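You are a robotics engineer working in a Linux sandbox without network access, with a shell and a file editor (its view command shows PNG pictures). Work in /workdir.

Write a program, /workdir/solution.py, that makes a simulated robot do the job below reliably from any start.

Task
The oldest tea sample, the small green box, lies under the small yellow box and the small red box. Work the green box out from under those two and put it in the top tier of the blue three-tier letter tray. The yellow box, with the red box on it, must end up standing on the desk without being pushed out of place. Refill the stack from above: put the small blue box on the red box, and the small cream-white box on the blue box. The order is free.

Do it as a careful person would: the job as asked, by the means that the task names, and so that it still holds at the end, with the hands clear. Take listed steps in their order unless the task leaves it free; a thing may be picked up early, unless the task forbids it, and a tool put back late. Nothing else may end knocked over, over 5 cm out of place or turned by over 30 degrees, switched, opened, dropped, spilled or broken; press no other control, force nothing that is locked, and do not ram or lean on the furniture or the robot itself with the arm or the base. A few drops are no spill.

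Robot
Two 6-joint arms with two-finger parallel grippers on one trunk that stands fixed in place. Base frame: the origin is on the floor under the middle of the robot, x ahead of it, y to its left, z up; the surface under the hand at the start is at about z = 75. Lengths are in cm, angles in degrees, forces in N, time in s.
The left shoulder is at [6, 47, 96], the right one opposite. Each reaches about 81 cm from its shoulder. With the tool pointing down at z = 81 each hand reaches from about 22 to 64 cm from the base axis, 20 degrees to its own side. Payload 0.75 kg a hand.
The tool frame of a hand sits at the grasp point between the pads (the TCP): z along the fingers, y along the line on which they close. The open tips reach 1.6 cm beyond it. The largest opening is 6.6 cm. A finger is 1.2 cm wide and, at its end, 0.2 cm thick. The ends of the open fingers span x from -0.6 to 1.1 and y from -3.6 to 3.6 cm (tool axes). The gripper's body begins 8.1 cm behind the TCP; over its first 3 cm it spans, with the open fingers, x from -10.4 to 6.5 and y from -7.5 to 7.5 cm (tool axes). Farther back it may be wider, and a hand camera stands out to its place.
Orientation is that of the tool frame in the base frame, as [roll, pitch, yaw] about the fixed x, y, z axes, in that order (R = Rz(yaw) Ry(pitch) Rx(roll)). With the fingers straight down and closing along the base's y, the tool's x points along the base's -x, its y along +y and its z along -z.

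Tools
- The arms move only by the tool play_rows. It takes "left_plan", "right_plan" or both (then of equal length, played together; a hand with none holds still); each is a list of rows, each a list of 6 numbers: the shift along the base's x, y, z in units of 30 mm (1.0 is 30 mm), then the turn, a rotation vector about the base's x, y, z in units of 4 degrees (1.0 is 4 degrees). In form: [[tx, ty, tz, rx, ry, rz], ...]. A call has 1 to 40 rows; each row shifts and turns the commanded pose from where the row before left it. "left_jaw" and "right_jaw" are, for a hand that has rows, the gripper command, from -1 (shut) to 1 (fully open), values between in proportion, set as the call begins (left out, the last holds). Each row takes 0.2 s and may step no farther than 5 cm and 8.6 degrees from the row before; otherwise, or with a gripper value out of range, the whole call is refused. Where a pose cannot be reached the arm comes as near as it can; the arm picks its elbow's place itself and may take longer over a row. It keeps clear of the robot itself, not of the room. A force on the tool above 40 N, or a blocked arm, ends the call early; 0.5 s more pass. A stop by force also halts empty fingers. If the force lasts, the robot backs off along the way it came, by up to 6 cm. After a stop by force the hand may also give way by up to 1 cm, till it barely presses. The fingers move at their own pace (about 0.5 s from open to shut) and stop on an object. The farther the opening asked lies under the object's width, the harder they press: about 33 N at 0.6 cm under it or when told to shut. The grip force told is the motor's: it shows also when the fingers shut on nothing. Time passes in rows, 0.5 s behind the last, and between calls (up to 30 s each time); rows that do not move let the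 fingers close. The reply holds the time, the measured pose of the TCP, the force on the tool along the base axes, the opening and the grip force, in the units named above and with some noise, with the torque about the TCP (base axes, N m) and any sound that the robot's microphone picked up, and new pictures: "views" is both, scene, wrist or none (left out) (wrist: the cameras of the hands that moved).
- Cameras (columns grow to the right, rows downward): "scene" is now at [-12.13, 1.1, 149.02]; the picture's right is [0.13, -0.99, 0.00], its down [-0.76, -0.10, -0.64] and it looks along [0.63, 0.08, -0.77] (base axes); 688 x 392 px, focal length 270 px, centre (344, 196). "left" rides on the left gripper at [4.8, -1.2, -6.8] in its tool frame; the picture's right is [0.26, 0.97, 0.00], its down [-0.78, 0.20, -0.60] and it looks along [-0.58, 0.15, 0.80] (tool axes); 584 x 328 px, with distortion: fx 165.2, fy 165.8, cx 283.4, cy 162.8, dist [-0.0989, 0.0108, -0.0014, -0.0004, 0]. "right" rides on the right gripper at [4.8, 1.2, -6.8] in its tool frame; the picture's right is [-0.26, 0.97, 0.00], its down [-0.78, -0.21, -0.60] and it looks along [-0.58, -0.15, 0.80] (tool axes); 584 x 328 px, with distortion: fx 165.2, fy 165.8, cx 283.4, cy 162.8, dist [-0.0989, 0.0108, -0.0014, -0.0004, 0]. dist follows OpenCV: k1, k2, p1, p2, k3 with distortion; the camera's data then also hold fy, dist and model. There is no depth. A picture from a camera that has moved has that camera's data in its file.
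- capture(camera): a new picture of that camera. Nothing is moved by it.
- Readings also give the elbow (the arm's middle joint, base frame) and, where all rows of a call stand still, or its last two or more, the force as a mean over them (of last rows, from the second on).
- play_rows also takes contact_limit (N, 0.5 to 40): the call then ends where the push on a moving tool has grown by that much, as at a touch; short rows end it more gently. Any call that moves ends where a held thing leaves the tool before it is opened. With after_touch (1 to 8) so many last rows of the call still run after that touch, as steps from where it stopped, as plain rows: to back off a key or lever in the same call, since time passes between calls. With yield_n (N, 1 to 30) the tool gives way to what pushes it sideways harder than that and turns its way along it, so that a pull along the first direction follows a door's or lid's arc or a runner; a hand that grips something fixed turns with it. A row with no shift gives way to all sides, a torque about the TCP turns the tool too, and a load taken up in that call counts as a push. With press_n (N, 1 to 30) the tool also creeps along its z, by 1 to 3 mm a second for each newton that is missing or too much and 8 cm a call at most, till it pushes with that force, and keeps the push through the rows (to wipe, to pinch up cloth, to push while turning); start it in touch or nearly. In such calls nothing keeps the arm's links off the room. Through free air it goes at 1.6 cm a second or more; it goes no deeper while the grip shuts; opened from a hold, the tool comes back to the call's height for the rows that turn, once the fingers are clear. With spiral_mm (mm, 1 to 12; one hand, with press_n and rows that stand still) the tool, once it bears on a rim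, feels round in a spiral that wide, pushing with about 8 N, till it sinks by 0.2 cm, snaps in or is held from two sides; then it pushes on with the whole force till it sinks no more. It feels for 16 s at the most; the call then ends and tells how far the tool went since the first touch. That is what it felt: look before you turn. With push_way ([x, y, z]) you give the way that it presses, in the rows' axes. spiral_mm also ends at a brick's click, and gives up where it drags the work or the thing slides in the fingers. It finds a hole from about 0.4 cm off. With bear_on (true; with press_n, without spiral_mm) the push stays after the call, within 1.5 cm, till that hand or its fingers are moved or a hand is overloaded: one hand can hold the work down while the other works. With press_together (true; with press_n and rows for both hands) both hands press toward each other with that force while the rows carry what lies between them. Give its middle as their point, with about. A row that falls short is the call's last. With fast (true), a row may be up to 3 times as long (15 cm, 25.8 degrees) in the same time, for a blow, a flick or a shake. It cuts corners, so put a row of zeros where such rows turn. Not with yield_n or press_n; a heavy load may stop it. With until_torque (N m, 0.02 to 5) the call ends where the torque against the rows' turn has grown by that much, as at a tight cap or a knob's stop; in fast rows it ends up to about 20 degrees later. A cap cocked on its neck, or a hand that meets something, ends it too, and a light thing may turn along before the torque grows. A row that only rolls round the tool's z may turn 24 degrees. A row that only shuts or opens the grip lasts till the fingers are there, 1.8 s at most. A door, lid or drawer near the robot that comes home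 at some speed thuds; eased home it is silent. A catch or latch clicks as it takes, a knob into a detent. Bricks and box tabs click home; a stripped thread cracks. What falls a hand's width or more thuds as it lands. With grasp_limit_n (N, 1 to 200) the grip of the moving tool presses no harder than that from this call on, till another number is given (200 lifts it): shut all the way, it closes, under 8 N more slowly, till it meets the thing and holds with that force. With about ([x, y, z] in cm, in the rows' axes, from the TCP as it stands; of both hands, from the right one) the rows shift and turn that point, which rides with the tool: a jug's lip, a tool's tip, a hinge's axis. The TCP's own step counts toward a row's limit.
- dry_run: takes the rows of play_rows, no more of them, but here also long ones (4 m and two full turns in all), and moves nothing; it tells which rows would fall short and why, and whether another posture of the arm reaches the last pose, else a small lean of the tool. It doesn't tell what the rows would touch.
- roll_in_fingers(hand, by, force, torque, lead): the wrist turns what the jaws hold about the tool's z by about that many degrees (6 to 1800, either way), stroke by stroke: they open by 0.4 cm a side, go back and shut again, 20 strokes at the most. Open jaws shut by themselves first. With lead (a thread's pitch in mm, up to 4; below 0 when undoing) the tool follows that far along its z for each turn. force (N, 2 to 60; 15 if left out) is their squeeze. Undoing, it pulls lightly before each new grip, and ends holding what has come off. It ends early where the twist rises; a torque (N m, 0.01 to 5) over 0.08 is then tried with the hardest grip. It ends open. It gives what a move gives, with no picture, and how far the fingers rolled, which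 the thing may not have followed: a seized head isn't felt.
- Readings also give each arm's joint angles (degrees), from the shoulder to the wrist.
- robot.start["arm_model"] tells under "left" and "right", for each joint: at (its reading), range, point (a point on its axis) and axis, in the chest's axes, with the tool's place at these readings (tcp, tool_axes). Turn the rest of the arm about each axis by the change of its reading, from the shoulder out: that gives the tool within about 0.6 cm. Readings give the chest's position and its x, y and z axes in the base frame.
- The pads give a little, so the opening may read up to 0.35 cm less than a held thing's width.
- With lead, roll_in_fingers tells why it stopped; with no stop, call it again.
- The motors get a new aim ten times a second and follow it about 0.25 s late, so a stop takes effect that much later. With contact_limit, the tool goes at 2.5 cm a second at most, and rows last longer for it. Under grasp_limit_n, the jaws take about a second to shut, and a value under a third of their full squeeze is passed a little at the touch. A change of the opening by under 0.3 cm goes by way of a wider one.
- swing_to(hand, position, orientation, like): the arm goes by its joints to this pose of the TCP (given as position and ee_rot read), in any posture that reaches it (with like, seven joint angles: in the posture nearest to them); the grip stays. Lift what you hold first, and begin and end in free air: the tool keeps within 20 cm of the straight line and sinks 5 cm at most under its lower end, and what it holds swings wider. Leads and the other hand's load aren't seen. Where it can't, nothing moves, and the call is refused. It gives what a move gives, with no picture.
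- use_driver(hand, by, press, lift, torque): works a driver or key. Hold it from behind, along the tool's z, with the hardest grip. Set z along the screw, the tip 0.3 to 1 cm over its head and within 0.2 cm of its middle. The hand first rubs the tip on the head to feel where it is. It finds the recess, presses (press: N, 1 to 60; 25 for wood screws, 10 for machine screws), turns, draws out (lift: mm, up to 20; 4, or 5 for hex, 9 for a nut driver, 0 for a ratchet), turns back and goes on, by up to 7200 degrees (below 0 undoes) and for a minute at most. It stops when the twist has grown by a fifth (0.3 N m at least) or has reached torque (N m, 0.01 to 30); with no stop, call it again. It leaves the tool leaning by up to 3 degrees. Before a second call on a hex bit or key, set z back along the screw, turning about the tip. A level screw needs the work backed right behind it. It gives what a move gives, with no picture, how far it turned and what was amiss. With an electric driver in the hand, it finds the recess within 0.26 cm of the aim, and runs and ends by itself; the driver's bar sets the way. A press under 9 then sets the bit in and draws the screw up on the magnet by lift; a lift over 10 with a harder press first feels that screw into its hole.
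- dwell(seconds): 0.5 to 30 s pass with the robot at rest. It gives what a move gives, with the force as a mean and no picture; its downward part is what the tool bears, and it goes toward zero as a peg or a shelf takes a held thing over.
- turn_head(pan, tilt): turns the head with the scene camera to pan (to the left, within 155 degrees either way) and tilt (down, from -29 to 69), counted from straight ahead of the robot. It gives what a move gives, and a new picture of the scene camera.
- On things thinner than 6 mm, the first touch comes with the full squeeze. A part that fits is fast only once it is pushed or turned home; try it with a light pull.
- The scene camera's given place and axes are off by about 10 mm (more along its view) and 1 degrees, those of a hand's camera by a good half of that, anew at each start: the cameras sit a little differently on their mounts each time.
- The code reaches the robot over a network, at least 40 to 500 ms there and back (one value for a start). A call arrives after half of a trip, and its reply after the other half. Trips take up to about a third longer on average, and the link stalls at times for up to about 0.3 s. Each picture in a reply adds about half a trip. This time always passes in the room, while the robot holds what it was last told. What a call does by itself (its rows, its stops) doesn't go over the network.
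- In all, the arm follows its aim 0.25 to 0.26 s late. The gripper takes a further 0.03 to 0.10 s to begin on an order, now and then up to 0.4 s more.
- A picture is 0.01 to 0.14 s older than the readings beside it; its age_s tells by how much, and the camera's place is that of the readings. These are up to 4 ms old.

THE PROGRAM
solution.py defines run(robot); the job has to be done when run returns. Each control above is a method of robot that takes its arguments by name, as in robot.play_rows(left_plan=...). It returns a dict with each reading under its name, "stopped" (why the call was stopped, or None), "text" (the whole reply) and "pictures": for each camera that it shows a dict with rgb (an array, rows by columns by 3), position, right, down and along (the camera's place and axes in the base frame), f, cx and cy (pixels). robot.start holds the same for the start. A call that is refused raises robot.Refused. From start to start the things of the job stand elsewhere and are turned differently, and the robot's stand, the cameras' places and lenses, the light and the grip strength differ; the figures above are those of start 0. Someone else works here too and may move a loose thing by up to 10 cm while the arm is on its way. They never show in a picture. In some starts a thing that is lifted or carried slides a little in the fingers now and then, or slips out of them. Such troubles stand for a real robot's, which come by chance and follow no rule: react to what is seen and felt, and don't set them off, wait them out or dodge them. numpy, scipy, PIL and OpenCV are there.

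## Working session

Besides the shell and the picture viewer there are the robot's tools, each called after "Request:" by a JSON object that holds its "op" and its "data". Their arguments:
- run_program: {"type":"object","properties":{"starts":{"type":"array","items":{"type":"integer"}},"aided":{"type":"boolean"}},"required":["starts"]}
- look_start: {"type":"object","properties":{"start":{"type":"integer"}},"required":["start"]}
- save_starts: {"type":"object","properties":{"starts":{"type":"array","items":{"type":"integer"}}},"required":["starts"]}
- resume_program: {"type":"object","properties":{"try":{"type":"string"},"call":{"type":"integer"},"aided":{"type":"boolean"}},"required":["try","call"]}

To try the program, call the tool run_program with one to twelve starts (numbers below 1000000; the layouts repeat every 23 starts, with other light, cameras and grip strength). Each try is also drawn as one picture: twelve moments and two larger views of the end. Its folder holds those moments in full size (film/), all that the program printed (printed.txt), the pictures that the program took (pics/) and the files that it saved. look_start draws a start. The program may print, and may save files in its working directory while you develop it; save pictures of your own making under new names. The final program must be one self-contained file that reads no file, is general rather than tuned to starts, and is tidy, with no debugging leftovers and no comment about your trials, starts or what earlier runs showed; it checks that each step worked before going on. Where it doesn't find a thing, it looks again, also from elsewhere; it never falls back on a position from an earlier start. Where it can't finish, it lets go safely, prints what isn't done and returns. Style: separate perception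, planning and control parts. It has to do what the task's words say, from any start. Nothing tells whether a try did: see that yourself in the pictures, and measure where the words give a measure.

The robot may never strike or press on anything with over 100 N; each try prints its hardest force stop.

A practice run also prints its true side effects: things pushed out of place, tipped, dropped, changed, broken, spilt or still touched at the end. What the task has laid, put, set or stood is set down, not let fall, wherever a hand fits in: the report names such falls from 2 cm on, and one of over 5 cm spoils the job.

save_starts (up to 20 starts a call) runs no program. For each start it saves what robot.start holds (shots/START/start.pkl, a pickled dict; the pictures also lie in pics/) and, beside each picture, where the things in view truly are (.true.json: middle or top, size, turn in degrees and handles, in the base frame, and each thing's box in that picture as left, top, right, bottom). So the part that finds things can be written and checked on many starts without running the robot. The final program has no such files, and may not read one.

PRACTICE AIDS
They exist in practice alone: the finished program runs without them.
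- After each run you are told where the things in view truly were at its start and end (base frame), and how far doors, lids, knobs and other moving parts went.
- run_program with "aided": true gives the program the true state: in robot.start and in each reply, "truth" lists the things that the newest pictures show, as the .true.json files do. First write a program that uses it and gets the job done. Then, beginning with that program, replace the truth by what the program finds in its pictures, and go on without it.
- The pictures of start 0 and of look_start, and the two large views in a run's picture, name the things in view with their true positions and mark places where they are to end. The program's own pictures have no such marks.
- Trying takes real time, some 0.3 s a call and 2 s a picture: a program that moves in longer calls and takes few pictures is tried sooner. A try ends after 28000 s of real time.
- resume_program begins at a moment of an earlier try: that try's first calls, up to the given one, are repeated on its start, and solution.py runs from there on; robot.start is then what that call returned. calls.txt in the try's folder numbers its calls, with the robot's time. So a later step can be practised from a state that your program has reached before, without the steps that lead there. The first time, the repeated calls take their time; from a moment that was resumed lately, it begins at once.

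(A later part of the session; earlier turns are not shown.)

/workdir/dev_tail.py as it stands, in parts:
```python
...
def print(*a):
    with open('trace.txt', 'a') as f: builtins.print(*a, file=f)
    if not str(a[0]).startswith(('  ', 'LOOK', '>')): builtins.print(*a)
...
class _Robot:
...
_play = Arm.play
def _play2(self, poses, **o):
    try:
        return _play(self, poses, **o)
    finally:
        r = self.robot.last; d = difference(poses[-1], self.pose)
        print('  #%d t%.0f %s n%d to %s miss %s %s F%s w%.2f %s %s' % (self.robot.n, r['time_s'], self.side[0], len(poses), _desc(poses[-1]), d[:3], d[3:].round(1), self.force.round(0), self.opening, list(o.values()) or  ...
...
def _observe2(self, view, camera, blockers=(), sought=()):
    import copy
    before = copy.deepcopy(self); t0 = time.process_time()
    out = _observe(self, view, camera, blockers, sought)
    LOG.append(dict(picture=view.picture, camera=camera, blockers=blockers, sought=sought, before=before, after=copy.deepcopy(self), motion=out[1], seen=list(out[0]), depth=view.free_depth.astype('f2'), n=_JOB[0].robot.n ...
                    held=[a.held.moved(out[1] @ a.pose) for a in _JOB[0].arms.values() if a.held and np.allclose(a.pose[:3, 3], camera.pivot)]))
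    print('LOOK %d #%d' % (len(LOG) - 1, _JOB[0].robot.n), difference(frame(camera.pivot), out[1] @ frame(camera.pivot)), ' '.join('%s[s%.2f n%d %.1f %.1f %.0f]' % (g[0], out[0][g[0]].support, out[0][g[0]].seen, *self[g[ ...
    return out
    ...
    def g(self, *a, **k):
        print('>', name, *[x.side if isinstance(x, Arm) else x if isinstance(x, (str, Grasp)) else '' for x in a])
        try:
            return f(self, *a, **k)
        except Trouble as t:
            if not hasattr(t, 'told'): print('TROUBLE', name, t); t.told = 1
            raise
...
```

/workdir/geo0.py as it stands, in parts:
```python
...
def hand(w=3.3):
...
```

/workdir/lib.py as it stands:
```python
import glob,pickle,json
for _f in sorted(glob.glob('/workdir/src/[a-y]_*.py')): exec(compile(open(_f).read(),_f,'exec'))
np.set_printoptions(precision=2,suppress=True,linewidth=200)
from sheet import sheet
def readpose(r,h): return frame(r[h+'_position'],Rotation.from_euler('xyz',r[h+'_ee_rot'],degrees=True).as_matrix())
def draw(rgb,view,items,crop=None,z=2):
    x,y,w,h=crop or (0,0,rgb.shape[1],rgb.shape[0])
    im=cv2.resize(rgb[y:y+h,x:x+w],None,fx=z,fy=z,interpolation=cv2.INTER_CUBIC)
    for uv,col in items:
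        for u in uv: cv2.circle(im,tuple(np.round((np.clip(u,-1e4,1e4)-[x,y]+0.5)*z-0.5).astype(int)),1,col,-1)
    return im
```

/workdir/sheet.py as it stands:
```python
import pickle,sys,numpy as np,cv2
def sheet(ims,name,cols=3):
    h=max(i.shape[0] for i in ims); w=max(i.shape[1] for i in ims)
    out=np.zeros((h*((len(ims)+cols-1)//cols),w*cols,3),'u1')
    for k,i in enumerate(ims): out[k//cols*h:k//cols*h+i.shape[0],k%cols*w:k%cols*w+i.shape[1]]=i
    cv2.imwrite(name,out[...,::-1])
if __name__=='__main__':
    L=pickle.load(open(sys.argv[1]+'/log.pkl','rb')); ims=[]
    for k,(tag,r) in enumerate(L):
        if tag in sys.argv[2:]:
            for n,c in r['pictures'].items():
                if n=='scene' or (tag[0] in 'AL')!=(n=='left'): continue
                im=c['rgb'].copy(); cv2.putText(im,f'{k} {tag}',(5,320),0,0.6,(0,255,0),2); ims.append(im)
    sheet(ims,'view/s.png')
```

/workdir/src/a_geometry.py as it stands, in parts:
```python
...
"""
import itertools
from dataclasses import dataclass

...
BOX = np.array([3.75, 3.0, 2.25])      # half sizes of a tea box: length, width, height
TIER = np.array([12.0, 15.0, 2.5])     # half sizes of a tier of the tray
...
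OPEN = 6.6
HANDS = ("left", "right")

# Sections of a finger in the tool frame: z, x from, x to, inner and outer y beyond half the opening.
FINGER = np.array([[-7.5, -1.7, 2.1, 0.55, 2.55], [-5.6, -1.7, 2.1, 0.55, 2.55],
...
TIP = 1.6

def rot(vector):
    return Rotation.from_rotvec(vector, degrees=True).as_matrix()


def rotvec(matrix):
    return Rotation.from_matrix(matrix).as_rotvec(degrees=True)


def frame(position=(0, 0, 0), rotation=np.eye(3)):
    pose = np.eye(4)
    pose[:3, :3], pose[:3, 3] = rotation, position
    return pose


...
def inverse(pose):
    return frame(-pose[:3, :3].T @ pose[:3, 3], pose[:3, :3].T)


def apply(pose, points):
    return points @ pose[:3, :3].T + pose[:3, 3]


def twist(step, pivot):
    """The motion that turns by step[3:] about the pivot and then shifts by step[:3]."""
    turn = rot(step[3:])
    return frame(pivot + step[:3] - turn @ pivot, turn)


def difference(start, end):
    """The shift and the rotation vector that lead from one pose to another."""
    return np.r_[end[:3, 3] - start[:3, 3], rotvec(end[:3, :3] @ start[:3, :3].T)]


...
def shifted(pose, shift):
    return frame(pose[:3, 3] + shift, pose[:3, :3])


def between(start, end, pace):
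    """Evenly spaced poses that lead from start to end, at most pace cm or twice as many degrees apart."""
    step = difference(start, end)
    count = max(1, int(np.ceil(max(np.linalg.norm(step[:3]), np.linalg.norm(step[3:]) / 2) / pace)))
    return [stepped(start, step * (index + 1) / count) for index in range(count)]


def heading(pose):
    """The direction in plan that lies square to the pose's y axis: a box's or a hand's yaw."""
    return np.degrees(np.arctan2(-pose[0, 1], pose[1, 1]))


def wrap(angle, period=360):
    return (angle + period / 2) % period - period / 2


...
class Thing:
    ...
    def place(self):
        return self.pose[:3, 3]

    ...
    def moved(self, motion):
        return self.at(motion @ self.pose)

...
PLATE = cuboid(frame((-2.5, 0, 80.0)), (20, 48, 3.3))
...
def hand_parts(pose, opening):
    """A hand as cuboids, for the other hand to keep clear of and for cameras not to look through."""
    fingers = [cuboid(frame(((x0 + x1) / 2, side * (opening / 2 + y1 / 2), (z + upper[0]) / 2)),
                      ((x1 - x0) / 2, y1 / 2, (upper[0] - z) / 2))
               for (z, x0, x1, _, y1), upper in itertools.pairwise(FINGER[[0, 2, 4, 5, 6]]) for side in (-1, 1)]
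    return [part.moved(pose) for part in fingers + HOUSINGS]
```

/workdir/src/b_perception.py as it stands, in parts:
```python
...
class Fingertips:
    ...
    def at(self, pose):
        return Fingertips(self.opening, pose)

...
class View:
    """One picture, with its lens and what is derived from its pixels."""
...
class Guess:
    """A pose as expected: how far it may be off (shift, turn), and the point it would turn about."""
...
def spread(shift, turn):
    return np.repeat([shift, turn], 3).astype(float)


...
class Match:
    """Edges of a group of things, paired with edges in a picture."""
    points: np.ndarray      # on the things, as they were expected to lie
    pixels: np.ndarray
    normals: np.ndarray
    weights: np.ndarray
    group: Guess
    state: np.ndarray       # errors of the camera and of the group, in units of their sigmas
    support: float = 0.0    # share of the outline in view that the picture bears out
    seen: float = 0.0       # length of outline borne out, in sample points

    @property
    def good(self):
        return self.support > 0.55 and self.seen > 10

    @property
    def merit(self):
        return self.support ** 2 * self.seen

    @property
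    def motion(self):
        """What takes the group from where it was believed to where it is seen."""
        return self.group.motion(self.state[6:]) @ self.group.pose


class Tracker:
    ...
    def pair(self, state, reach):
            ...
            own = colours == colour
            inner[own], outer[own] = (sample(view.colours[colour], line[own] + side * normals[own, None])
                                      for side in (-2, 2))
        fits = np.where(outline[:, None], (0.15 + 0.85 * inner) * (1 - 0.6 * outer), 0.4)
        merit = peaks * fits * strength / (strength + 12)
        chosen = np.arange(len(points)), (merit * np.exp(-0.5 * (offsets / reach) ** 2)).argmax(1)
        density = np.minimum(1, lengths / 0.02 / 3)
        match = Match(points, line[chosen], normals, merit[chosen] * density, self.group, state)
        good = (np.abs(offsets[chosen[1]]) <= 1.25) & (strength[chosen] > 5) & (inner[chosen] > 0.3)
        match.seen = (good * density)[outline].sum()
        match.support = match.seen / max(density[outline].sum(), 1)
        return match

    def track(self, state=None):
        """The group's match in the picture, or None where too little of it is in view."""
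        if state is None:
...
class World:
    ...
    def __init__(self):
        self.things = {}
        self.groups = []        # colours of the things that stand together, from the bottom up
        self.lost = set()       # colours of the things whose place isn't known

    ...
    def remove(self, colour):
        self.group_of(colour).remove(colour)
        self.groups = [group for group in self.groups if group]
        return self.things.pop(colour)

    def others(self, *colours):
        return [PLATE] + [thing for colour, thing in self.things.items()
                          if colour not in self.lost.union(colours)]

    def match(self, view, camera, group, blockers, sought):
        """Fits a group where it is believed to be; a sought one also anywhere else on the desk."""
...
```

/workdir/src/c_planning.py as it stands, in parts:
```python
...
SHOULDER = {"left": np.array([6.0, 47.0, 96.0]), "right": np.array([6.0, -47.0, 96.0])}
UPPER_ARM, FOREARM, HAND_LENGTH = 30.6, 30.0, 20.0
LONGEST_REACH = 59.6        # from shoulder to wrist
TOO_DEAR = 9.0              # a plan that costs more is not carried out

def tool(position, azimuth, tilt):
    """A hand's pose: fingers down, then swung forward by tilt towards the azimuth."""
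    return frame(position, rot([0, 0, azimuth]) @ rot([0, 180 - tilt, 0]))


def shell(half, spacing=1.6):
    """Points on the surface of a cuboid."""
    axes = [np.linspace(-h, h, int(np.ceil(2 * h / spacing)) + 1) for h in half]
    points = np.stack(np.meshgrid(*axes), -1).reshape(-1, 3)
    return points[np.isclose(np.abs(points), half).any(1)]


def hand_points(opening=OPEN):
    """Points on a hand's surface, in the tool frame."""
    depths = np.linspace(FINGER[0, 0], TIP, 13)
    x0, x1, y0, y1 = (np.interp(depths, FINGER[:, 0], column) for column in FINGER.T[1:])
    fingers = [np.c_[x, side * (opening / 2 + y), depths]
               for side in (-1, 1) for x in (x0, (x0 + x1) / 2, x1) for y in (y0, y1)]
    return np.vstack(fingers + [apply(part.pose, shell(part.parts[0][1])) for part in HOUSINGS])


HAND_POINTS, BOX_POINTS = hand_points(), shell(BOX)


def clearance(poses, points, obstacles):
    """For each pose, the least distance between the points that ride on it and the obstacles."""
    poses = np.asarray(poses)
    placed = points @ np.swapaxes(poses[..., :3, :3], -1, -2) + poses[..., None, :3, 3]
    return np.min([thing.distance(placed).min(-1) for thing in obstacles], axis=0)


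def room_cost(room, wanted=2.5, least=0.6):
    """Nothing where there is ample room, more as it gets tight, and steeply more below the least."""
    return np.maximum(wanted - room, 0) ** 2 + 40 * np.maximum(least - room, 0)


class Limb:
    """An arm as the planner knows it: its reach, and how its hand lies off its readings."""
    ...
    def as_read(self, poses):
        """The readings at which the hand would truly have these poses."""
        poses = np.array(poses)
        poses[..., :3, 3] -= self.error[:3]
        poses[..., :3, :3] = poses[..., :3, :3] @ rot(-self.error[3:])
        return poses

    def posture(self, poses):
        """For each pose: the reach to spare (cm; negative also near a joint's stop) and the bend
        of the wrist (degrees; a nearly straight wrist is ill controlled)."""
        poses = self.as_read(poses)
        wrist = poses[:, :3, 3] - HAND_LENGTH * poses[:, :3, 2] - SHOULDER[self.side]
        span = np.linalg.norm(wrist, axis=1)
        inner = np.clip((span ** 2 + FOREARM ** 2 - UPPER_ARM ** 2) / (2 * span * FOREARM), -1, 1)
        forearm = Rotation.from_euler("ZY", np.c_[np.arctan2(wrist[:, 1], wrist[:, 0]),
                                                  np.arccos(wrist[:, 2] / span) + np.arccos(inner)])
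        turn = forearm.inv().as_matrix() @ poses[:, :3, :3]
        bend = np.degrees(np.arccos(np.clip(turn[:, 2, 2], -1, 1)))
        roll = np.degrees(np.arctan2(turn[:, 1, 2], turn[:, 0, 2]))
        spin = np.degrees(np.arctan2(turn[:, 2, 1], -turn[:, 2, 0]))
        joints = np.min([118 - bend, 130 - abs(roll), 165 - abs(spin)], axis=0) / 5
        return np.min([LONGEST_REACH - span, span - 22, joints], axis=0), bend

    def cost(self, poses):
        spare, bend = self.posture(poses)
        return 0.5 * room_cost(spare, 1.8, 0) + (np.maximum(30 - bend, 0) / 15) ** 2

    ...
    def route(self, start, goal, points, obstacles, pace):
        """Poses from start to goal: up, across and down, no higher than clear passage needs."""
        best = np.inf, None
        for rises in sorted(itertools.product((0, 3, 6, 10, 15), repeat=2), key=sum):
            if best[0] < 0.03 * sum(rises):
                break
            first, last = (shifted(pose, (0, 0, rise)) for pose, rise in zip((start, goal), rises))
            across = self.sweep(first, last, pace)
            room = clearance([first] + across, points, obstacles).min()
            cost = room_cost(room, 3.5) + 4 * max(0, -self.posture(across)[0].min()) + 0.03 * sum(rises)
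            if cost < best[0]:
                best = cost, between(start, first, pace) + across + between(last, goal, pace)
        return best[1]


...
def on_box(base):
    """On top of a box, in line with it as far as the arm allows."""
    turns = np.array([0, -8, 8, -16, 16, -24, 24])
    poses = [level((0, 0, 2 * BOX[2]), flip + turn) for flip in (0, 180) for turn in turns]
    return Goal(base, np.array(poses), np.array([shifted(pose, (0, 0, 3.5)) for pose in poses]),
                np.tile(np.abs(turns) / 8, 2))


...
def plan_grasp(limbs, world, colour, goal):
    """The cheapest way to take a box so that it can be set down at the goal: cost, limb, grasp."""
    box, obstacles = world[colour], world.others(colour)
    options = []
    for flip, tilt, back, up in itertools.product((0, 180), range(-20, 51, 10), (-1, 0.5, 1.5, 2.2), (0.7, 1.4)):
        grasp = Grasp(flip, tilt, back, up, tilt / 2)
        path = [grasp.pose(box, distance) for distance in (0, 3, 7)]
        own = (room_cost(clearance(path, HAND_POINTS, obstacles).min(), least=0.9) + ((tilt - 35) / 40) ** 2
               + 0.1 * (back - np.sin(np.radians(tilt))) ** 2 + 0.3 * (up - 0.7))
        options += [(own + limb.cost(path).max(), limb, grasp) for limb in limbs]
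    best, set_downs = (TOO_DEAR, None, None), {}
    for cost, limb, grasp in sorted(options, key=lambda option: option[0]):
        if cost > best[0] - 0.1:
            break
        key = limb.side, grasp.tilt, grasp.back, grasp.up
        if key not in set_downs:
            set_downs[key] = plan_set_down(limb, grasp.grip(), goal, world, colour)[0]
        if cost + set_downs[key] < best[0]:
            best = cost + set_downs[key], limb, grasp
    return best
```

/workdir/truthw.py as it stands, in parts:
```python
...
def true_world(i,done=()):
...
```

View /workdir/view/s.png

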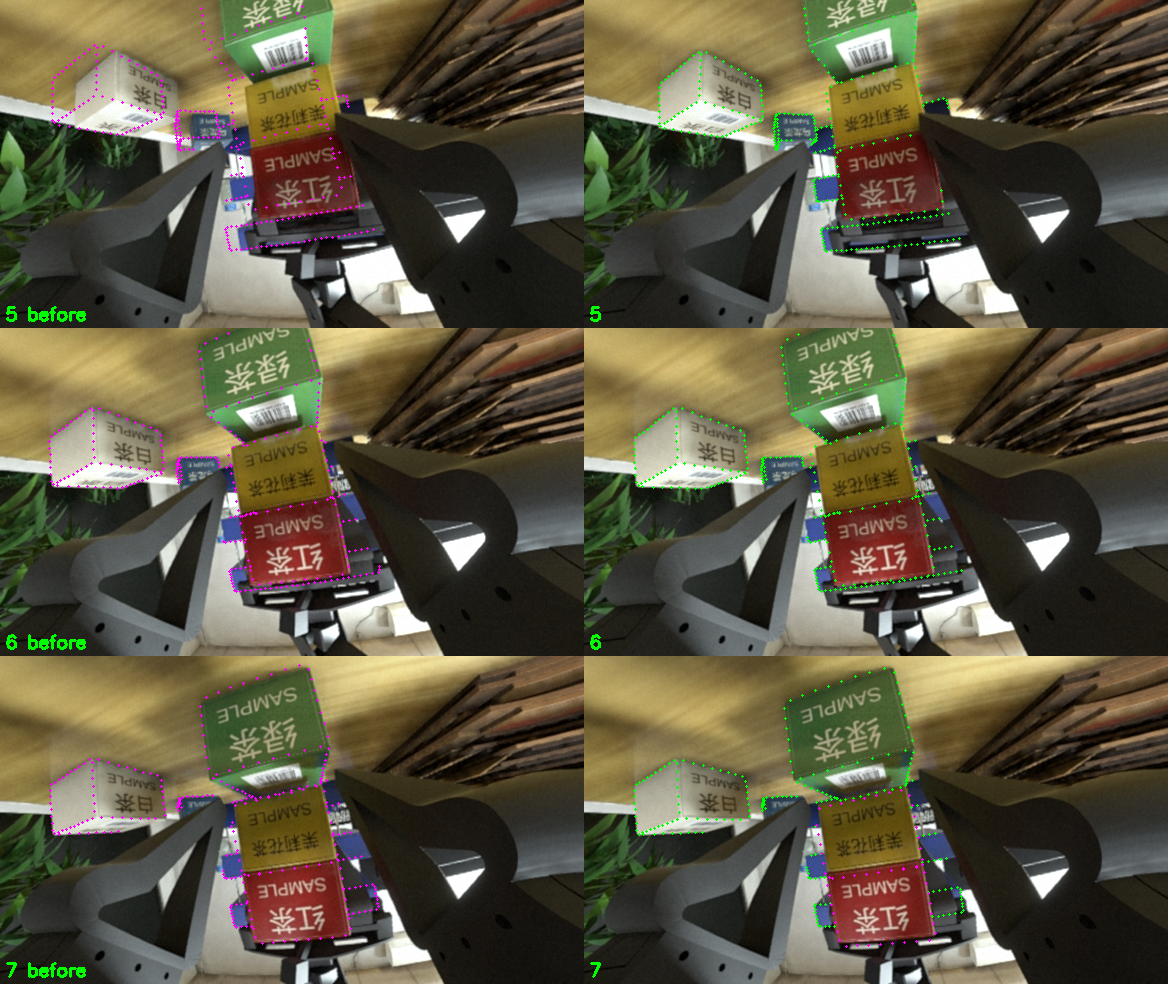

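```bash
cd /workdir; ls runs/008_start4; (cat runs/008_start4/trace.txt 2>/dev/null || cat runs/008_start4/printed.txt) | cut -c1-230 | sed -n '30,90p'
```

```text
calls.txt
film
film.png
looks.pkl.gz
pics
printed.txt
solution.py
  #23 t45 l n3 to (33.74 5.79 84.75 az-0.4 t-10.2) miss [-0.08  0.14 -0.7 ] [ 1.   0.6 -0.1] F[-3.  2. -8.] w5.76  
  #24 t46 l n2 to (33.74 5.79 84.75 az-0.4 t-10.2) miss [ 0.01 -0.05 -0.22] [ 0.2  0.3 -0.2] F[ 10. -16.  -5.] w5.76  
  #25 t47 l n1 to (33.74 5.79 84.75 az-0.4 t-10.2) miss [ 0.15 -0.08  0.06] [-0.2 -0.1  0.2] F[ 14. -20.  -5.] w5.76  
  #26 t49 l n4 to (36.04 5.77 84.75 az-0.4 t-10.2) miss [-0.11 -0.23  1.71] [-1.8 -1.3  0.3] F[-15.  18.  -2.] w5.76  
  #27 t50 l n3 to (36.04 5.77 84.75 az-0.4 t-10.2) miss [0.12 0.05 0.13] [ 0.1 -0.3 -0.3] F[-14.  19.  -0.] w5.76  
  #28 t52 r n4 to (28.16 5.90 88.90 az-0.2 t50.0) miss [-0.27  0.01  0.24] [-0.   0.   0.1] F[-0.  1.  5.] w6.59  
  #29 t53 r n1 to (28.16 5.90 88.90 az-0.2 t50.0) miss [-0.04 -0.01  0.02] [-0.   0.   0.1] F[-0.  2.  4.] w6.59  
> line_up right green Grasp(flip=0, tilt=50, back=2.6, up=1.75, lean=8) 
  #30 t54 r n1 to (28.43 5.90 86.97 az-0.2 t50.0) miss [-0.01  0.02  0.04] [ 0.4 -0.1  0. ] F[-0.  2.  6.] w6.59  
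LOOK 5 #31 [ 0.29 -0.62 -1.17 -2.44  0.65 -4.21] green[s0.95 n20 32.0 6.0 -1] blue[s0.86 n27 46.5 -11.3 136] white[s0.96 n48 31.5 -10.2 94] tray[s0.70 n21 65.1 2.4 -179] yellow[s0.89 n40 34.5 6.0 0] cpu 0.6
  #32 t57 r n1 to (28.74 6.09 84.00 az-1.4 t50.0) miss [ 0.06 -0.02  0.  ] [-0.1 -0.  -0.3] F[-1.  2.  5.] w6.59  
LOOK 6 #33 [ 0.07 -0.06 -0.01  0.14 -0.04 -0.13] green[s0.80 n24 32.1 6.0 -1] blue[s1.00 n20 46.4 -11.3 135] white[s0.92 n46 31.5 -10.1 94] tray[s0.76 n16 65.0 2.7 -178] yellow[s0.82 n47 34.5 6.0 -0] cpu 0.7
  #34 t59 r n1 to (29.03 6.06 82.02 az-1.3 t50.0) miss [-0.08 -0.01 -0.03] [-0.1 -0.2  0. ] F[-1. -1.  6.] w6.59  
LOOK 7 #35 [ 0.01 -0.02  0.06  0.19 -0.04 -0.12] green[s0.76 n38 32.0 6.1 -0] blue[s1.00 n12 46.4 -11.3 135] white[s0.85 n33 31.5 -10.2 94] tray[s0.89 n25 65.1 2.5 -180] yellow[s0.76 n42 34.5 6.0 0] cpu 0.7
> close_in right green Grasp(flip=0, tilt=50, back=2.6, up=1.75, lean=8) 
  #36 t62 r n3 to (29.17 6.09 80.51 az-0.4 t50.0) miss [0.16 0.14 0.18] [0.1 0.1 0. ] F[-0.  3.  6.] w6.59 {'contact_limit': 20} 
  #37 t64 r n3 to (29.38 6.09 79.00 az-0.4 t50.0) miss [ 0.02 -0.12 -0.05] [-0.   0.1 -0. ] F[ 0. -0.  5.] w6.59 {'contact_limit': 20} 
  #38 jaw r 0.0 -> w5.76 moved [ 0.03  0.04 -0.02 -0.06 -0.2   0.12] F[-2. -8.  6.]
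  #39 t66 r n1 to (29.43 6.01 79.28 az-0.3 t50.1) miss [ 0.01  0.   -0.35] [0. 0. 0.] F[ 0. -1.  2.] w5.76  
  #40 t68 r n1 to (29.43 6.01 79.28 az-0.3 t50.1) miss [ 0.01 -0.01 -0.34] [-0.1 -0.   0.1] F[2. 3. 0.] w5.76  
  #41 t69 r n4 to (29.43 8.51 79.28 az-0.3 t50.1) miss [ 0.19 -0.23  0.29] [0.2 0.2 0. ] F[ -2. -23.   6.] w5.76  
  #42 t70 r n1 to (29.43 8.51 79.28 az-0.3 t50.1) miss [ 0.    0.01 -0.01] [-0.1  0.1 -0.1] F[ -2. -24.   6.] w5.76  
  #43 t72 r n7 to (29.43 11.01 79.28 az8.7 t50.1) miss [-0.35 -0.06 -0.08] [-0.3  0.4 -0.5] F[ -5. -22.   7.] w5.76  
  #44 t73 r n1 to (29.43 11.01 79.28 az8.7 t50.1) miss [ 0.03  0.13 -0.14] [ 0.2 -0.2  0.4] F[-2. -4.  5.] w5.76  
  #45 t75 r n4 to (29.43 13.81 79.28 az13.8 t50.1) miss [-0.06  0.06  0.16] [ 0.1 -0.2  0.3] F[-2. -6.  5.] w5.76  
  #46 t77 r n3 to (28.37 13.87 83.44 az14.0 t50.3) miss [ 0.32 -0.46 -2.72] [-2.1  0.3  0. ] F[ 2. 12. -7.] w5.76  
  #47 t78 r n4 to (23.69 13.41 86.72 az14.1 t49.5) miss [-0.03  0.26 -0.19] [-0.6 -0.2  0. ] F[ 1.  2. -9.] w5.76  
  #48 t80 l n5 to (33.74 5.79 82.95 az-0.4 t-10.2) miss [ 0.21  0.31 -1.22] [1.1 0.7 0.1] F[ 11. -15.  -2.] w5.76  
  #49 t81 l n2 to (33.74 5.79 82.95 az-0.4 t-10.2) miss [-0.02  0.03 -0.61] [ 0.7  0.4 -0.1] F[ 13. -18.  -6.] w5.76  
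> lower left 
  #50 t83 l n4 to (33.74 5.79 79.95 az-0.4 t-10.2) miss [ 0.09 -0.24  1.44] [-1.2 -0.7  0.1] F[  7. -10.   0.] w5.76 {'contact_limit': 20} 
  #51 t84 l n3 to (33.74 5.79 79.95 az-0.4 t-10.2) miss [ 0.03 -0.1   0.62] [-0.9 -0.4  0.2] F[-5.  7.  4.] w5.76 {'contact_limit': 20} 
  #52 t86 l n1 to (33.74 5.79 79.95 az-0.4 t-10.2) miss [-0.05  0.18 -0.18] [ 0.3  0.1 -0.1] F[-11.  17.   2.] w5.76 {'contact_limit': 20} 
  #53 t87 l n3 to (33.74 5.79 78.70 az-0.4 t-10.2) miss [-0.01  0.09  0.12] [ 0.3  0.1 -0.1] F[-5.  8.  5.] w5.76 {'contact_limit': 12} 
  #54 jaw l 6.6 -> w6.59 moved [ 0.01 -0.04 -0.01 -0.1  -0.1   0.11] F[-5.  8.  5.]
  #55 t92 l n10 to (33.74 5.85 88.81 az-0.4 t-10.2) miss [-0.33  0.15 -2.21] [ 1.7  1.5 -0.2] F[ -1.   1. -10.] w6.59  
LOOK 8 #56 [ 0.02 -0.08  0.04 -0.18 -0.04  0.44] white[s1.00 n50 31.6 -10.2 94] tray[s0.78 n36 65.1 2.2 180] yellow[s1.00 n36 32.0 6.1 1] cpu 0.5
  #57 t96 l n13 to (32.00 31.00 107.00 az-0.0 t0.0) miss [ 0.77 -1.14  1.79] [-1.9 -0.8 -0.4] F[11. -9.  6.] w6.59  
> put right 
  #58 t103 r n22 to (53.79 -8.55 107.53 az30.0 t50.1) miss [0.19 1.04 0.71] [ 1.6  3.  -0.1] F[18. 16.  5.] w5.76  
   held green [ 0.18  0.01  0.3  -0.49  3.39 -0.35]
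LOOK 9 #59 [ 0.08 -0.07  1.56  5.53 -0.87 -0.02] tray[s0.73 n22 51.3 -2.3 88] cpu 0.6
  #60 t106 r n6 to (52.46 -4.81 107.70 az7.9 t53.5) miss [-0.34 -0.54  2.06] [ 0.1 -1.9  0.4] F[-12. -18.  -6.] w5.76  
  #61 t108 r n2 to (52.46 -4.81 107.70 az7.9 t53.5) miss [-0.1   0.1   0.08] [ 0.1 -0.3  0.2] F[-13. -19.  -7.] w5.76  
   held green [-0.01 -0.    0.02 -0.36  0.02 -0.08]
LOOK 10 #62 [ 0.   -0.11 -0.22 -1.48  2.15  0.23] tray[s0.74 n25 51.3 -1.8 88] cpu 0.1
  #63 t110 r n3 to (49.68 0.37 107.71 az17.4 t53.5) miss [ 0.2  -0.2  -0.09] [ 0.   0.1 -0.4] F[2. 1. 3.] w5.76  
   held green [-0.    0.01  0.    0.01  0.05  0.03]
LOOK 11 #64 [-0.2  -0.2  -0.21  1.23  0.05 -1.09] tray[s0.64 n21 51.6 -1.4 89] cpu 0.1
> lower right 
  #65 t114 r n8 to (50.00 0.67 102.10 az17.9 t53.6) miss [-0.09  0.01  4.19] [ 1.9 -1.8 -0.1] F[-4. -7. -4.] w5.76 {'contact_limit': 20} stopped in row 7 (right hand): the force on the tool changed by as much as was asked; the com
  #66 t116 r n14 to (50.00 0.67 100.85 az17.9 t53.6) miss [-0.23 -0.01  5.58] [ 1.9 -1.6 -0.1] F[ -9. -15.  -7.] w5.76 {'contact_limit': 12} stopped in row 4 (right hand): the force on the tool changed by as much as was asked; the
  #67 jaw r 6.6 -> w6.59 moved [ 0.01  0.    0.01 -0.1  -0.05 -0.07] F[-3. -4. -1.]
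  #68 t119 r n3 to (50.00 0.67 108.70 az17.9 t53.6) miss [-0.27 -0.08  0.59] [ 0.4 -0.1  0. ] F[-14. -22.  -7.] w6.59  
  #69 t120 r n3 to (45.00 -1.03 109.29 az18.0 t53.8) miss [ 0.58  0.29 -2.04] [-1.9  1.1 -0.4] F[12. 21.  4.] w6.59  
LOOK 12 #70 [-2.47  0.26 -0.47 -2.81  1.7  -1.64] tray[s0.68 n37 54.6 -1.8 90] cpu 0.2
> pick blue 
TROUBLE pick no way to take the blue box
no way to take the blue box
> pick blue 
TROUBLE pick no way to take the blue box
```

View /workdir/runs/008_start4/film.png

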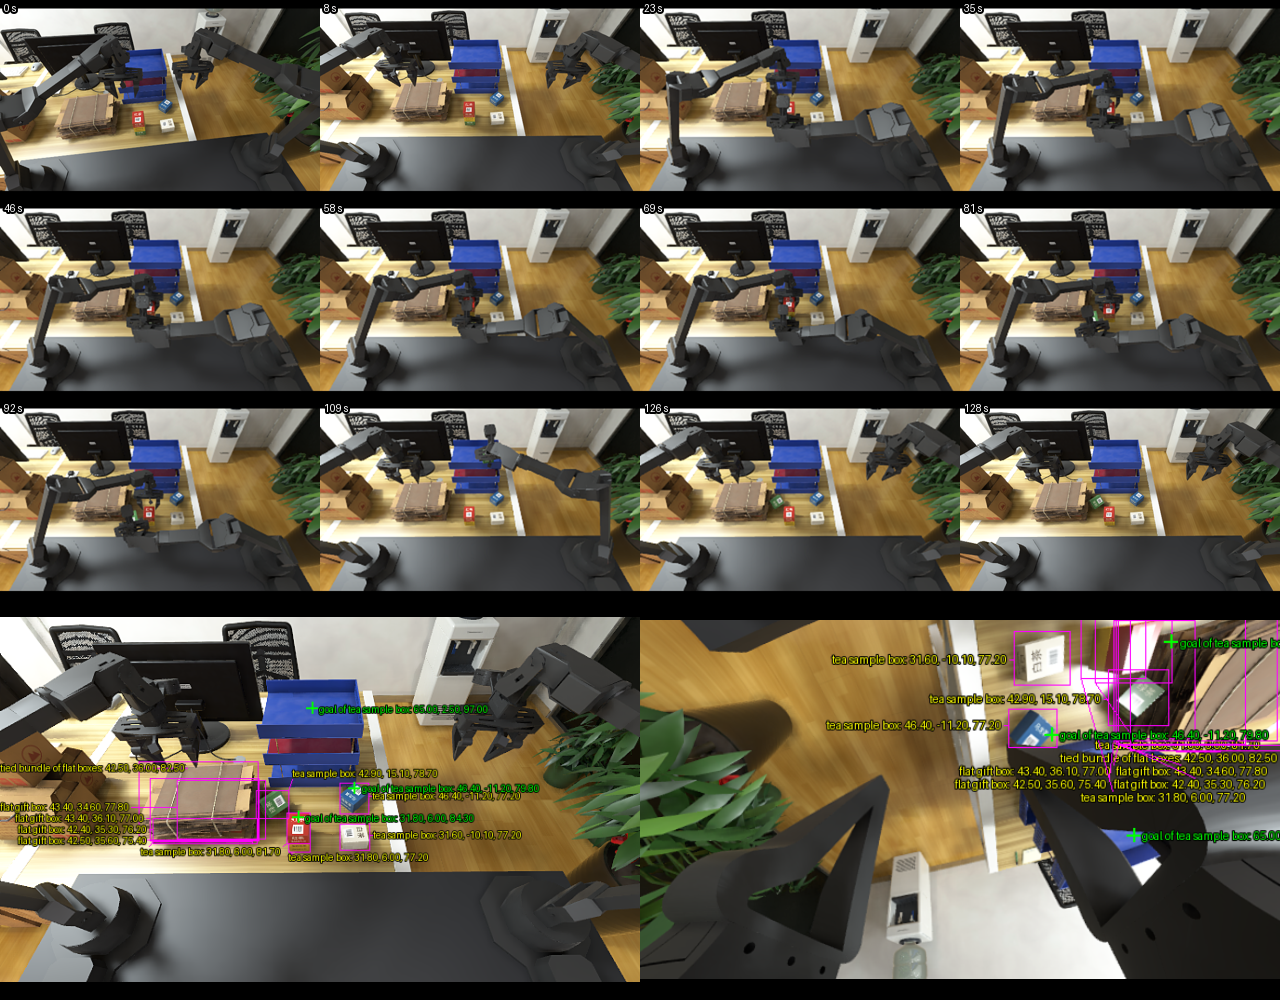

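```bash
cd /workdir; cp -r src src_v1; python3 - <<'E'
import re
p='src/c_planning.py'; s=open(p).read()
old=s[s.index('    def posture(self, poses):'):s.index('    def cost(self, poses):')]
new='''    def linkage(self, reads):
        """For these readings: the level axis on which shoulder and elbow turn, the elbow, the wrist."""
        shoulder = SHOULDER[self.side]
        out = reads[..., :3, 3] - HAND_LENGTH * reads[..., :3, 2] - shoulder
        span = np.linalg.norm(out, axis=-1, keepdims=True)
        axis = unit(np.cross(UP, out))
        along = np.minimum((span ** 2 + UPPER_ARM ** 2 - FOREARM ** 2) / (2 * span), UPPER_ARM)
        elbow = (along * out + np.sqrt(UPPER_ARM ** 2 - along ** 2) * np.cross(out, axis)) / span
        return axis, shoulder + elbow, shoulder + out

    def posture(self, poses):
        """For each pose: the reach to spare (cm; negative also near a joint's stop) and the bend
        of the wrist (degrees; a nearly straight wrist is ill controlled)."""
        reads = self.as_read(poses)
        axis, elbow, wrist = self.linkage(reads)
        span = np.linalg.norm(wrist - SHOULDER[self.side], axis=1)
        forearm = unit(wrist - elbow)
        turn = np.stack([np.cross(axis, forearm), axis, forearm], 1) @ reads[:, :3, :3]
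        bend = np.degrees(np.arccos(np.clip(turn[:, 2, 2], -1, 1)))
        roll = np.degrees(np.arctan2(turn[:, 1, 2], turn[:, 0, 2]))
        spin = np.degrees(np.arctan2(turn[:, 2, 1], -turn[:, 2, 0]))
        joints = np.min([118 - bend, 130 - abs(roll), 165 - abs(spin)], axis=0) / 5
        return np.min([LONGEST_REACH - span, span - 22, joints], axis=0), bend

    def forearm_room(self, poses, obstacles):
        """For each pose, the least distance between the forearm and the obstacles."""
        _, elbow, wrist = self.linkage(self.as_read(poses))
        points = np.linspace(elbow, wrist, 12)
        return np.min([thing.distance(points).min(0) for thing in obstacles], axis=0) - FOREARM_RADIUS

'''
s=s.replace(old,new).replace("UPPER_ARM, FOREARM, HAND_LENGTH = 30.6, 30.0, 20.0\n","UPPER_ARM, FOREARM, HAND_LENGTH = 30.6, 30.0, 20.0\nFOREARM_RADIUS = 3.0\n")
s=s.replace('''            room = clearance([first] + across, points, obstacles).min()
''','''            room = min(clearance([first] + across, points, obstacles).min(),
                       self.forearm_room(across, obstacles).min())
''')
s=s.replace('''        options += [(own + limb.cost(path).max(), limb, grasp) for limb in limbs]
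''','''        options += [(own + limb.cost(path).max() + room_cost(limb.forearm_room(path, obstacles).min()), limb, grasp)
                    for limb in limbs]
''')
open(p,'w').write(s)
p='src/a_geometry.py'; s=open(p).read()
s=s.replace('''def rot(vector):''','''def unit(vectors):
    return vectors / np.linalg.norm(vectors, axis=-1, keepdims=True)


def rot(vector):''').replace('''HANDS = ("left", "right")
''','''HANDS = ("left", "right")
UP = np.array([0.0, 0.0, 1.0])
''')
open(p,'w').write(s)
p='src/b_perception.py'; s=open(p).read()
s=s.replace('''        good = (np.abs(offsets[chosen[1]]) <= 1.25) & (strength''','''        slack = np.maximum(1.3, 0.12 * view.focal[0] / apply(inverse(camera), points)[:, 2])
        good = (np.abs(offsets[chosen[1]]) <= slack) & (strength''')
open(p,'w').write(s)
E
cat > src/d_control.py <<'E'


# ======================================================================================
# Control
# ======================================================================================

ROW = np.repeat([3.0, 4.0], 3)      # what 1.0 in a row stands for
STILL = [0.0] * 6
GENTLY = 15                         # N at which a move towards a thing is ended
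SOFTNESS = np.array([0.39, 0.2])    # degrees by which shoulder and elbow trail their aim for each N m


class Trouble(Exception):
    """A step did not work out."""


class Slipped(Trouble):
    """The held box is no longer in the hand."""


class Arm(Limb):
    """One arm. Its poses are true ones, as far as its camera has told them from its readings."""

    def __init__(self, robot, side):
        super().__init__(side)
        self.robot = robot
        self.note(robot.start)
        self.mount = inverse(self.read) @ View(robot.start["pictures"][side]).stated
        self.doubt = spread(0.7, 3.0)
        self.held = None        # the box in the fingers, in the tool frame

    def note(self, reply):
        turn = Rotation.from_euler("xyz", reply[self.side + "_ee_rot"], degrees=True)
        self.read = frame(reply[self.side + "_position"], turn.as_matrix())
        self.opening = reply[self.side + "_width"]
        self.force = np.array(reply.get(self.side + "_mean force", reply[self.side + "_wrist_force"]))

    @property
    def pose(self):
        return frame(self.read[:3, 3] + self.error[:3], self.read[:3, :3] @ rot(self.error[3:]))

    @property
    def gripping(self):
        return 2 * BOX[1] - 0.6 < self.opening < 2 * BOX[1] + 0.25

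    def parts(self):
        return hand_parts(self.pose, self.opening) + ([self.held.moved(self.pose)] if self.held else [])

    def points(self):
        return np.vstack([HAND_POINTS, apply(self.held.pose, BOX_POINTS)]) if self.held else HAND_POINTS

    def miss(self, target):
        """How far the hand is from the target: distance and angle."""
        step = difference(self.pose, target)
        return np.linalg.norm(step[:3]), np.linalg.norm(step[3:])

    # ---- its camera

    def view(self):
        return View(self.send([STILL] * 2, views="wrist")["pictures"][self.side])

    def camera(self):
        return Guess(self.pose @ self.mount, self.doubt, self.pose[:3, 3])

    def correct(self, motion, doubt):
        """Takes in what a picture has told of the hand's true pose."""
        pose = motion @ self.pose
        self.error = np.r_[pose[:3, 3] - self.read[:3, 3], rotvec(self.read[:3, :3].T @ pose[:3, :3])]
        self.doubt = np.maximum(doubt, spread(0.1, 0.4))

    # ---- friction: shoulder and elbow stay put till their aim leads them by enough

    def angles(self, read):
        axis, elbow, wrist = self.linkage(read)
        links = np.array([elbow - SHOULDER[self.side], wrist - elbow])
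        upper, fore = np.degrees(np.arctan2(links @ np.cross(axis, UP), links[:, 2]))
        return np.array([upper, fore - upper])

    def lead(self):
        """How far the aims of shoulder and elbow now lead them, as their torques tell."""
        axis, elbow, wrist = self.linkage(self.read)
        return -SOFTNESS * (np.cross(wrist - [SHOULDER[self.side], elbow], self.force) @ axis) / 100

    def lead_needed(self, read, turn):
        """The lead at which shoulder and elbow turn on that way."""
        reach = np.linalg.norm((self.linkage(read)[2] - SHOULDER[self.side])[:2])
        return SOFTNESS * np.where(turn > 0, (0.6 + 0.03 * reach, 1.4), (-0.8 - 0.06 * reach, -1.9))

    def aim(self, read, lead):
        axis, elbow, _ = self.linkage(read)
        shoulder, elbow = (twist(np.r_[0, 0, 0, angle * axis], pivot)
                           for angle, pivot in zip(lead, (SHOULDER[self.side], elbow)))
        return shoulder @ elbow @ read

    # ---- moving

    def send(self, rows, **options):
        reply = self.robot.play_rows(**{self.side + "_plan": rows}, **options)
        self.note(reply)
        if self.held and not self.gripping:
            raise Slipped(f"the {self.held.colour} box slipped out of the {self.side} hand")
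        return reply

    def follow(self, aims, **options):
        """Plays the steps between the aims; returns why they stopped early, or None."""
        rows = [(difference(*pair) / ROW).tolist() for pair in itertools.pairwise(aims)] + [STILL] * 2
        for first in range(0, len(rows), 40):
            if stopped := self.send(rows[first:first + 40], **options)["stopped"]:
                return stopped
        return None

    def play(self, poses, gently=False):
        """Moves through the poses, counting from where the hand is and making up for friction.

        Returns why it stopped early, or None."""
        path, lead = [self.read] + list(self.as_read(poses)), self.lead()
        aims = [self.aim(self.read, lead)]
        for before, after in itertools.pairwise(path):
            turn = self.angles(after) - self.angles(before)
            last, lead = lead, np.where(np.abs(turn) > 0.06, self.lead_needed(after, turn), lead)
            if np.abs(lead - last).max() > 0.4:
                aims.append(self.aim(before, lead))
                if gently and before is path[0]:
                    self.follow(aims)
                    del aims[0]
            aims.append(self.aim(after, lead))
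            step = difference(before, after)
            growth = spread(0.02, 0.07) * (np.linalg.norm(step[:3]) + np.linalg.norm(step[3:]) / 2)
            self.doubt = np.minimum(self.doubt + growth, spread(0.7, 3.0))
        return self.follow(aims, **({"contact_limit": GENTLY} if gently else {}))

    def move(self, target, pace=2.0, within=0.3, tries=3, gently=False):
        """Moves straight to the target and makes up what the soft joints leave short."""
        for _ in range(tries):
            stopped = self.play(between(self.pose, target, pace), gently)
            distance, angle = self.miss(target)
            if stopped or (distance < within and angle < 6 * within):
                return stopped
        return None

    def relax(self):
        """Stops pressing on whatever the hand bears on."""
        self.follow([self.aim(self.read, self.lead()), self.read])

    def set_jaw(self, opening):
        self.send([STILL] * 4, **{self.side + "_jaw": 2 * opening / OPEN - 1})
E
sed -i 's/^def _play2(self, poses, \*\*o):/def _play2(self, poses, gently=False):/; s/return _play(self, poses, \*\*o)/return _play(self, poses, gently)/; s/list(o.values()) or '"''"'/"g" if gently else ""/' dev_tail.py; grep -n "_play" dev_tail.py
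cat > t_plan.py <<'E'
from lib import *
from truthw import true_world
import time
limbs=[Limb(s) for s in HANDS]
for i in range(23):
    W=true_world(i); g=W.remove('green')
    for c in ('yellow','red'): W.things[c]=W[c].moved(frame((0,0,-4.5)))
    out=[]
    for c,b in (('blue','red'),('white','blue')):
        t=time.time(); cost,l,gr=plan_grasp(limbs,W,c,on_box(b))
        P=W[c].pose; out.append('%s(%.0f %.0f y%.0f)'%(c[0],*P[:2,3],wrap(heading(P),180))+(' %.1f %s az%.0f t%d b%.1f u%.1f %.1fs'%(cost,l.side[0],heading(gr.pose(W[c])),gr.tilt,gr.back,gr.up,time.time()-t) if l else ' NONE'))
        W.things[c]=W[c].at(shifted(W[b].pose,(0,0,4.5)))
    print(i,'%.0f'%g.place[1],' | '.join(out))
E
cat truthw.py; python3 t_plan.py
```

```text
22:_play = Arm.play
23:def _play2(self, poses, gently=False):
25:        return _play(self, poses, gently)
29:Arm.play = _play2
from lib import *
def true_world(i,done=()):
    T=json.load(open(f'shots/{i}/pics/000_scene.true.json'))['things']
    for n in('left','right'): T+=json.load(open(f'shots/{i}/pics/000_{n}.true.json'))['things']
    tb=sorted({(*t['centre'],wrap(t['yaw']+90,180)) for t in T if t['name'].startswith('tea')})
    sy=[t[1] for t in tb if t[2]>85][0]
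    st=sorted([t for t in tb if t[:2]==(32,sy)],key=lambda t:t[2]); lo=sorted([t for t in tb if t[:2]!=(32,sy)],key=lambda t:-t[0])
    s=pickle.load(open(f'shots/{i}/start.pkl','rb')); v=View(s['pictures']['scene'])
    def blue(t): c=v.project(v.stated,np.array(t[:3])).astype(int); return -v.pure['blue'][c[1]-12:c[1]+12,c[0]-12:c[0]+12].sum()
    lo.sort(key=blue); W=World()
    for c,t,on in zip(('green','yellow','red','blue','white'),st+lo,(None,'green','green',None,None)): W.add(tea_box(c,level(np.array(t[:3])+(0,0,.05),t[3]),(.6,2)),on)
    W.add(letter_tray(frame(np.r_[[t['top'][:2] for t in T if 'tier' in t['name']][0],75]),(.6,2))); return W
0 6 b(37 -5 y36) 1.4 r az36 t20 b-1.0 u1.4 0.3s | w(39 -15 y13) 0.1 r az13 t40 b0.5 u0.7 0.2s
1 6 b(41 -7 y-38) 0.4 r az-38 t20 b-1.0 u0.7 0.2s | w(24 -9 y21) 0.3 r az-159 t30 b-1.0 u0.7 0.3s
2 1 b(29 -12 y79) 0.5 r az79 t10 b-1.0 u0.7 0.3s | w(32 -22 y-69) 0.0 r az-69 t30 b0.5 u0.7 0.3s
3 6 b(44 -4 y-21) 0.2 r az-21 t20 b0.5 u0.7 0.2s | w(26 -18 y15) 0.1 r az-165 t30 b0.5 u0.7 0.2s
4 6 b(46 -11 y-45) 0.0 r az-45 t30 b0.5 u0.7 0.3s | w(32 -10 y-86) 0.0 r az94 t40 b0.5 u0.7 0.3s
5 1 b(48 -4 y-82) NONE | w(23 -16 y-18) 0.0 r az162 t30 b0.5 u0.7 0.2s
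6 6 b(37 -9 y14) 0.1 r az14 t20 b0.5 u0.7 0.2s | w(26 -14 y37) 2.2 r az37 t-20 b-1.0 u0.7 0.4s
7 6 b(44 0 y-90) 1.0 r az90 t30 b0.5 u0.7 0.3s | w(23 -8 y47) 1.5 l az-133 t20 b0.5 u0.7 0.3s
8 6 b(36 -14 y46) 0.9 r az46 t10 b1.5 u0.7 0.3s | w(24 -9 y51) 0.6 l az-129 t20 b1.5 u0.7 0.3s
9 1 b(42 -18 y38) 0.4 r az38 t10 b0.5 u0.7 0.2s | w(23 -12 y67) NONE
10 6 b(41 -9 y-79) 0.0 r az101 t30 b0.5 u0.7 0.2s | w(24 -6 y66) NONE
11 6 b(50 -18 y-18) 0.1 r az-18 t40 b1.5 u0.7 0.3s | w(38 -4 y68) 0.5 r az68 t20 b1.5 u0.7 0.3s
12 1 b(42 -9 y43) 0.2 r az43 t20 b0.5 u0.7 0.3s | w(24 -16 y73) 0.8 l az-107 t30 b1.5 u1.4 0.3s
13 6 b(39 -11 y-52) 0.0 l az-52 t30 b0.5 u0.7 0.3s | w(23 -18 y-43) 0.0 r az137 t40 b0.5 u0.7 0.3s
14 6 b(41 -13 y-9) 0.0 r az-9 t30 b0.5 u0.7 0.3s | w(23 -13 y31) 0.5 r az-149 t30 b0.5 u0.7 0.2s
15 6 b(42 -6 y81) 0.0 r az81 t30 b0.5 u0.7 0.2s | w(26 -13 y-54) 0.0 r az126 t30 b0.5 u0.7 0.2s
16 6 b(40 -10 y59) 0.4 r az59 t20 b-1.0 u0.7 0.2s | w(30 -15 y-15) 0.0 r az165 t30 b0.5 u0.7 0.2s
17 6 b(47 -14 y-46) 0.0 r az-46 t40 b0.5 u0.7 0.2s | w(30 -5 y-41) 0.0 r az139 t30 b0.5 u0.7 0.2s
18 6 b(44 -5 y0) 0.1 r az-0 t20 b0.5 u0.7 0.2s | w(24 -14 y69) 0.6 l az-111 t40 b2.2 u1.4 0.2s
19 6 b(43 -4 y-55) 0.3 l az-55 t20 b-1.0 u0.7 0.2s | w(22 -18 y13) 0.0 r az-167 t30 b0.5 u0.7 0.2s
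20 6 b(47 3 y34) 0.9 r az34 t30 b0.5 u1.4 0.2s | w(22 -3 y-83) NONE
21 1 b(39 -18 y-61) 0.0 r az119 t30 b0.5 u0.7 0.2s | w(29 -10 y5) 0.6 r az5 t20 b0.5 u1.4 0.2s
22 6 b(40 -16 y-62) 0.0 r az118 t30 b0.5 u0.7 0.2s | w(29 -11 y39) 1.1 r az39 t20 b0.5 u0.7 0.3s
```

```bash
cd /workdir; python3 - <<'E'
p='src/b_perception.py'; s=open(p).read()
s=s.replace('''    seen: float = 0.0       # length of outline borne out, in sample points
''','''    seen: float = 0.0       # length of outline borne out, in sample points
    missing: tuple = ()     # colours of the things that should show but don't
''')
s=s.replace('''        match.support = match.seen / max(density[outline].sum(), 1)
''','''        match.support = match.seen / max(density[outline].sum(), 1)
        shares = {colour: density * outline * (colours == colour) for colour in set(colours)}
        match.missing = [colour for colour, share in shares.items()
                         if share.sum() > 8 and share @ good < 0.25 * share.sum()]
''')
open(p,'w').write(s)
p='src/c_planning.py'; s=open(p).read()
s+='''

def plan_shove(limbs, world, colour, goal, lane=()):
    """How to slide a box that is hemmed in, or in a lane that must be free, to where it can be taken.

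    Returns the limb, the hand's pose with its tips on the box, and the shift; None if there is no way."""
    box, obstacles = world[colour], world.others(colour)
    shifts = np.array([length * rot([0, 0, azimuth])[:, 0]
                       for length in (3, 4.5, 6, 8, 10, 13) for azimuth in range(0, 360, 15)])
    paths = np.array([[shifted(box.pose, share * shift) for share in np.linspace(0, 1, 8)] for shift in shifts])
    rooms = clearance(paths, BOX_POINTS, obstacles)
    costs = 0.3 * np.linalg.norm(shifts, axis=1) + 0.1 * np.maximum(7 - rooms[:, -1], 0) ** 2
    costs[rooms.min(1) < min(rooms[0, 0] - 0.1, 1.5)] = np.inf
    costs[paths[:, -1, 1, 3] < min(world["tray"].place[1] - TIER[1], box.place[1] - 0.1)] = np.inf
    if len(lane):
        costs += [room_cost(box.at(pose).distance(lane).min(), 3.0, 2.0) for pose in paths[:, -1]]
    for index in np.argsort(costs)[:12]:
        shift = shifts[index]
        if costs[index] > 2 * TOO_DEAR or plan_grasp(limbs, world.having(box.at(paths[index, -1])), colour, goal)[0] > 5:
            continue
        options = []
        for limb, azimuth, tilt in itertools.product(limbs, range(0, 360, 15), (0, 15, 30)):
            hand = tool(box.place + BOX[2] * UP - unit(shift), azimuth, tilt) @ frame((0, 0, -TIP))
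            path = [shifted(hand, way) for way in (5 * UP, 0, shift / 2, shift)]
            room = min(clearance(path, SHOVING_POINTS, obstacles).min(), limb.forearm_room(path, obstacles).min())
            options.append((room_cost(room) + limb.cost(path).max() + (tilt / 30) ** 2
                            + abs(hand[:3, 1] @ unit(shift)), limb, hand))
        cost, limb, hand = min(options, key=lambda option: option[0])
        if cost < TOO_DEAR:
            return limb, hand, shift
    return None
'''
s=s.replace('''HAND_POINTS, BOX_POINTS = hand_points(), shell(BOX)
''','''SHOVING_GAP = 2.5
HAND_POINTS, SHOVING_POINTS, BOX_POINTS = hand_points(OPEN), hand_points(SHOVING_GAP), shell(BOX)
''').replace("def hand_points(opening=OPEN):","def hand_points(opening):")
open(p,'w').write(s)
p='src/b_perception.py'; s=open(p).read()
s=s.replace('''    def others(self, *colours):
        return [PLATE] + [thing''','''    def having(self, thing):
        """The world as it would be with that thing moved there."""
        world = copy.deepcopy(self)
        world.things[thing.colour] = thing
        return world

    def others(self, *colours):
        return self.fixed + [thing''').replace('''        self.things = {}
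''','''        self.fixed = [PLATE]
        self.things = {}
''')
open(p,'w').write(s)
p='src/a_geometry.py'; s=open(p).read()
s=s.replace("import itertools\n","import copy\nimport itertools\n")
open(p,'w').write(s)
E
cat > t_shove.py <<'E'
from lib import *
from truthw import true_world
import time
limbs=[Limb(s) for s in HANDS]
for i,c in ((5,'blue'),(9,'white'),(10,'white'),(20,'white'),(6,'white'),(7,'white')):
    W=true_world(i); g=W.remove('green'); b='red'
    for k in ('yellow','red'): W.things[k]=W[k].moved(frame((0,0,-4.5)))
    if c=='white': W.things['blue']=W['blue'].at(shifted(W['red'].pose,(0,0,4.5))); b='blue'
    t=time.time(); r=plan_shove(limbs,W,c,on_box(b))
    print(i,c,W[c].place,r and (r[0].side,r[1][:3,3],heading(r[1]),r[1][:3,2],r[2]),time.time()-t)
E
python3 t_shove.py
```

```text
5 blue [47.5  -4.5  77.25] ('right', array([47.73, -4.71, 80.89]), np.float64(15.000000000000002), array([ 0.48,  0.13, -0.87]), array([-3.,  0.,  0.])) 0.6680858135223389
9 white [ 22.6  -12.5   77.25] ('right', array([ 21.6, -12.5,  81.1]), np.float64(180.0), array([-0.,  0., -1.]), array([4.5, 0. , 0. ])) 0.6954472064971924
10 white [23.5  -5.8  77.25] ('left', array([22.5, -5.8, 81.1]), np.float64(-165.00000000000003), array([-0., -0., -1.]), array([3., 0., 0.])) 0.6730239391326904
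20 white [22.4  -3.1  77.25] ('left', array([21.69, -2.39, 81.1 ]), np.float64(-0.0), array([ 0.,  0., -1.]), array([ 3.18, -3.18,  0.  ])) 0.7152671813964844
6 white [ 25.9  -14.    77.25] ('right', array([ 24.9, -14. ,  81.1]), np.float64(-0.0), array([ 0.,  0., -1.]), array([3., 0., 0.])) 0.7359788417816162
7 white [23.3  -7.6  77.25] ('right', array([22.3, -7.6, 81.1]), np.float64(180.0), array([-0.,  0., -1.]), array([4.5, 0. , 0. ])) 0.6397294998168945
```

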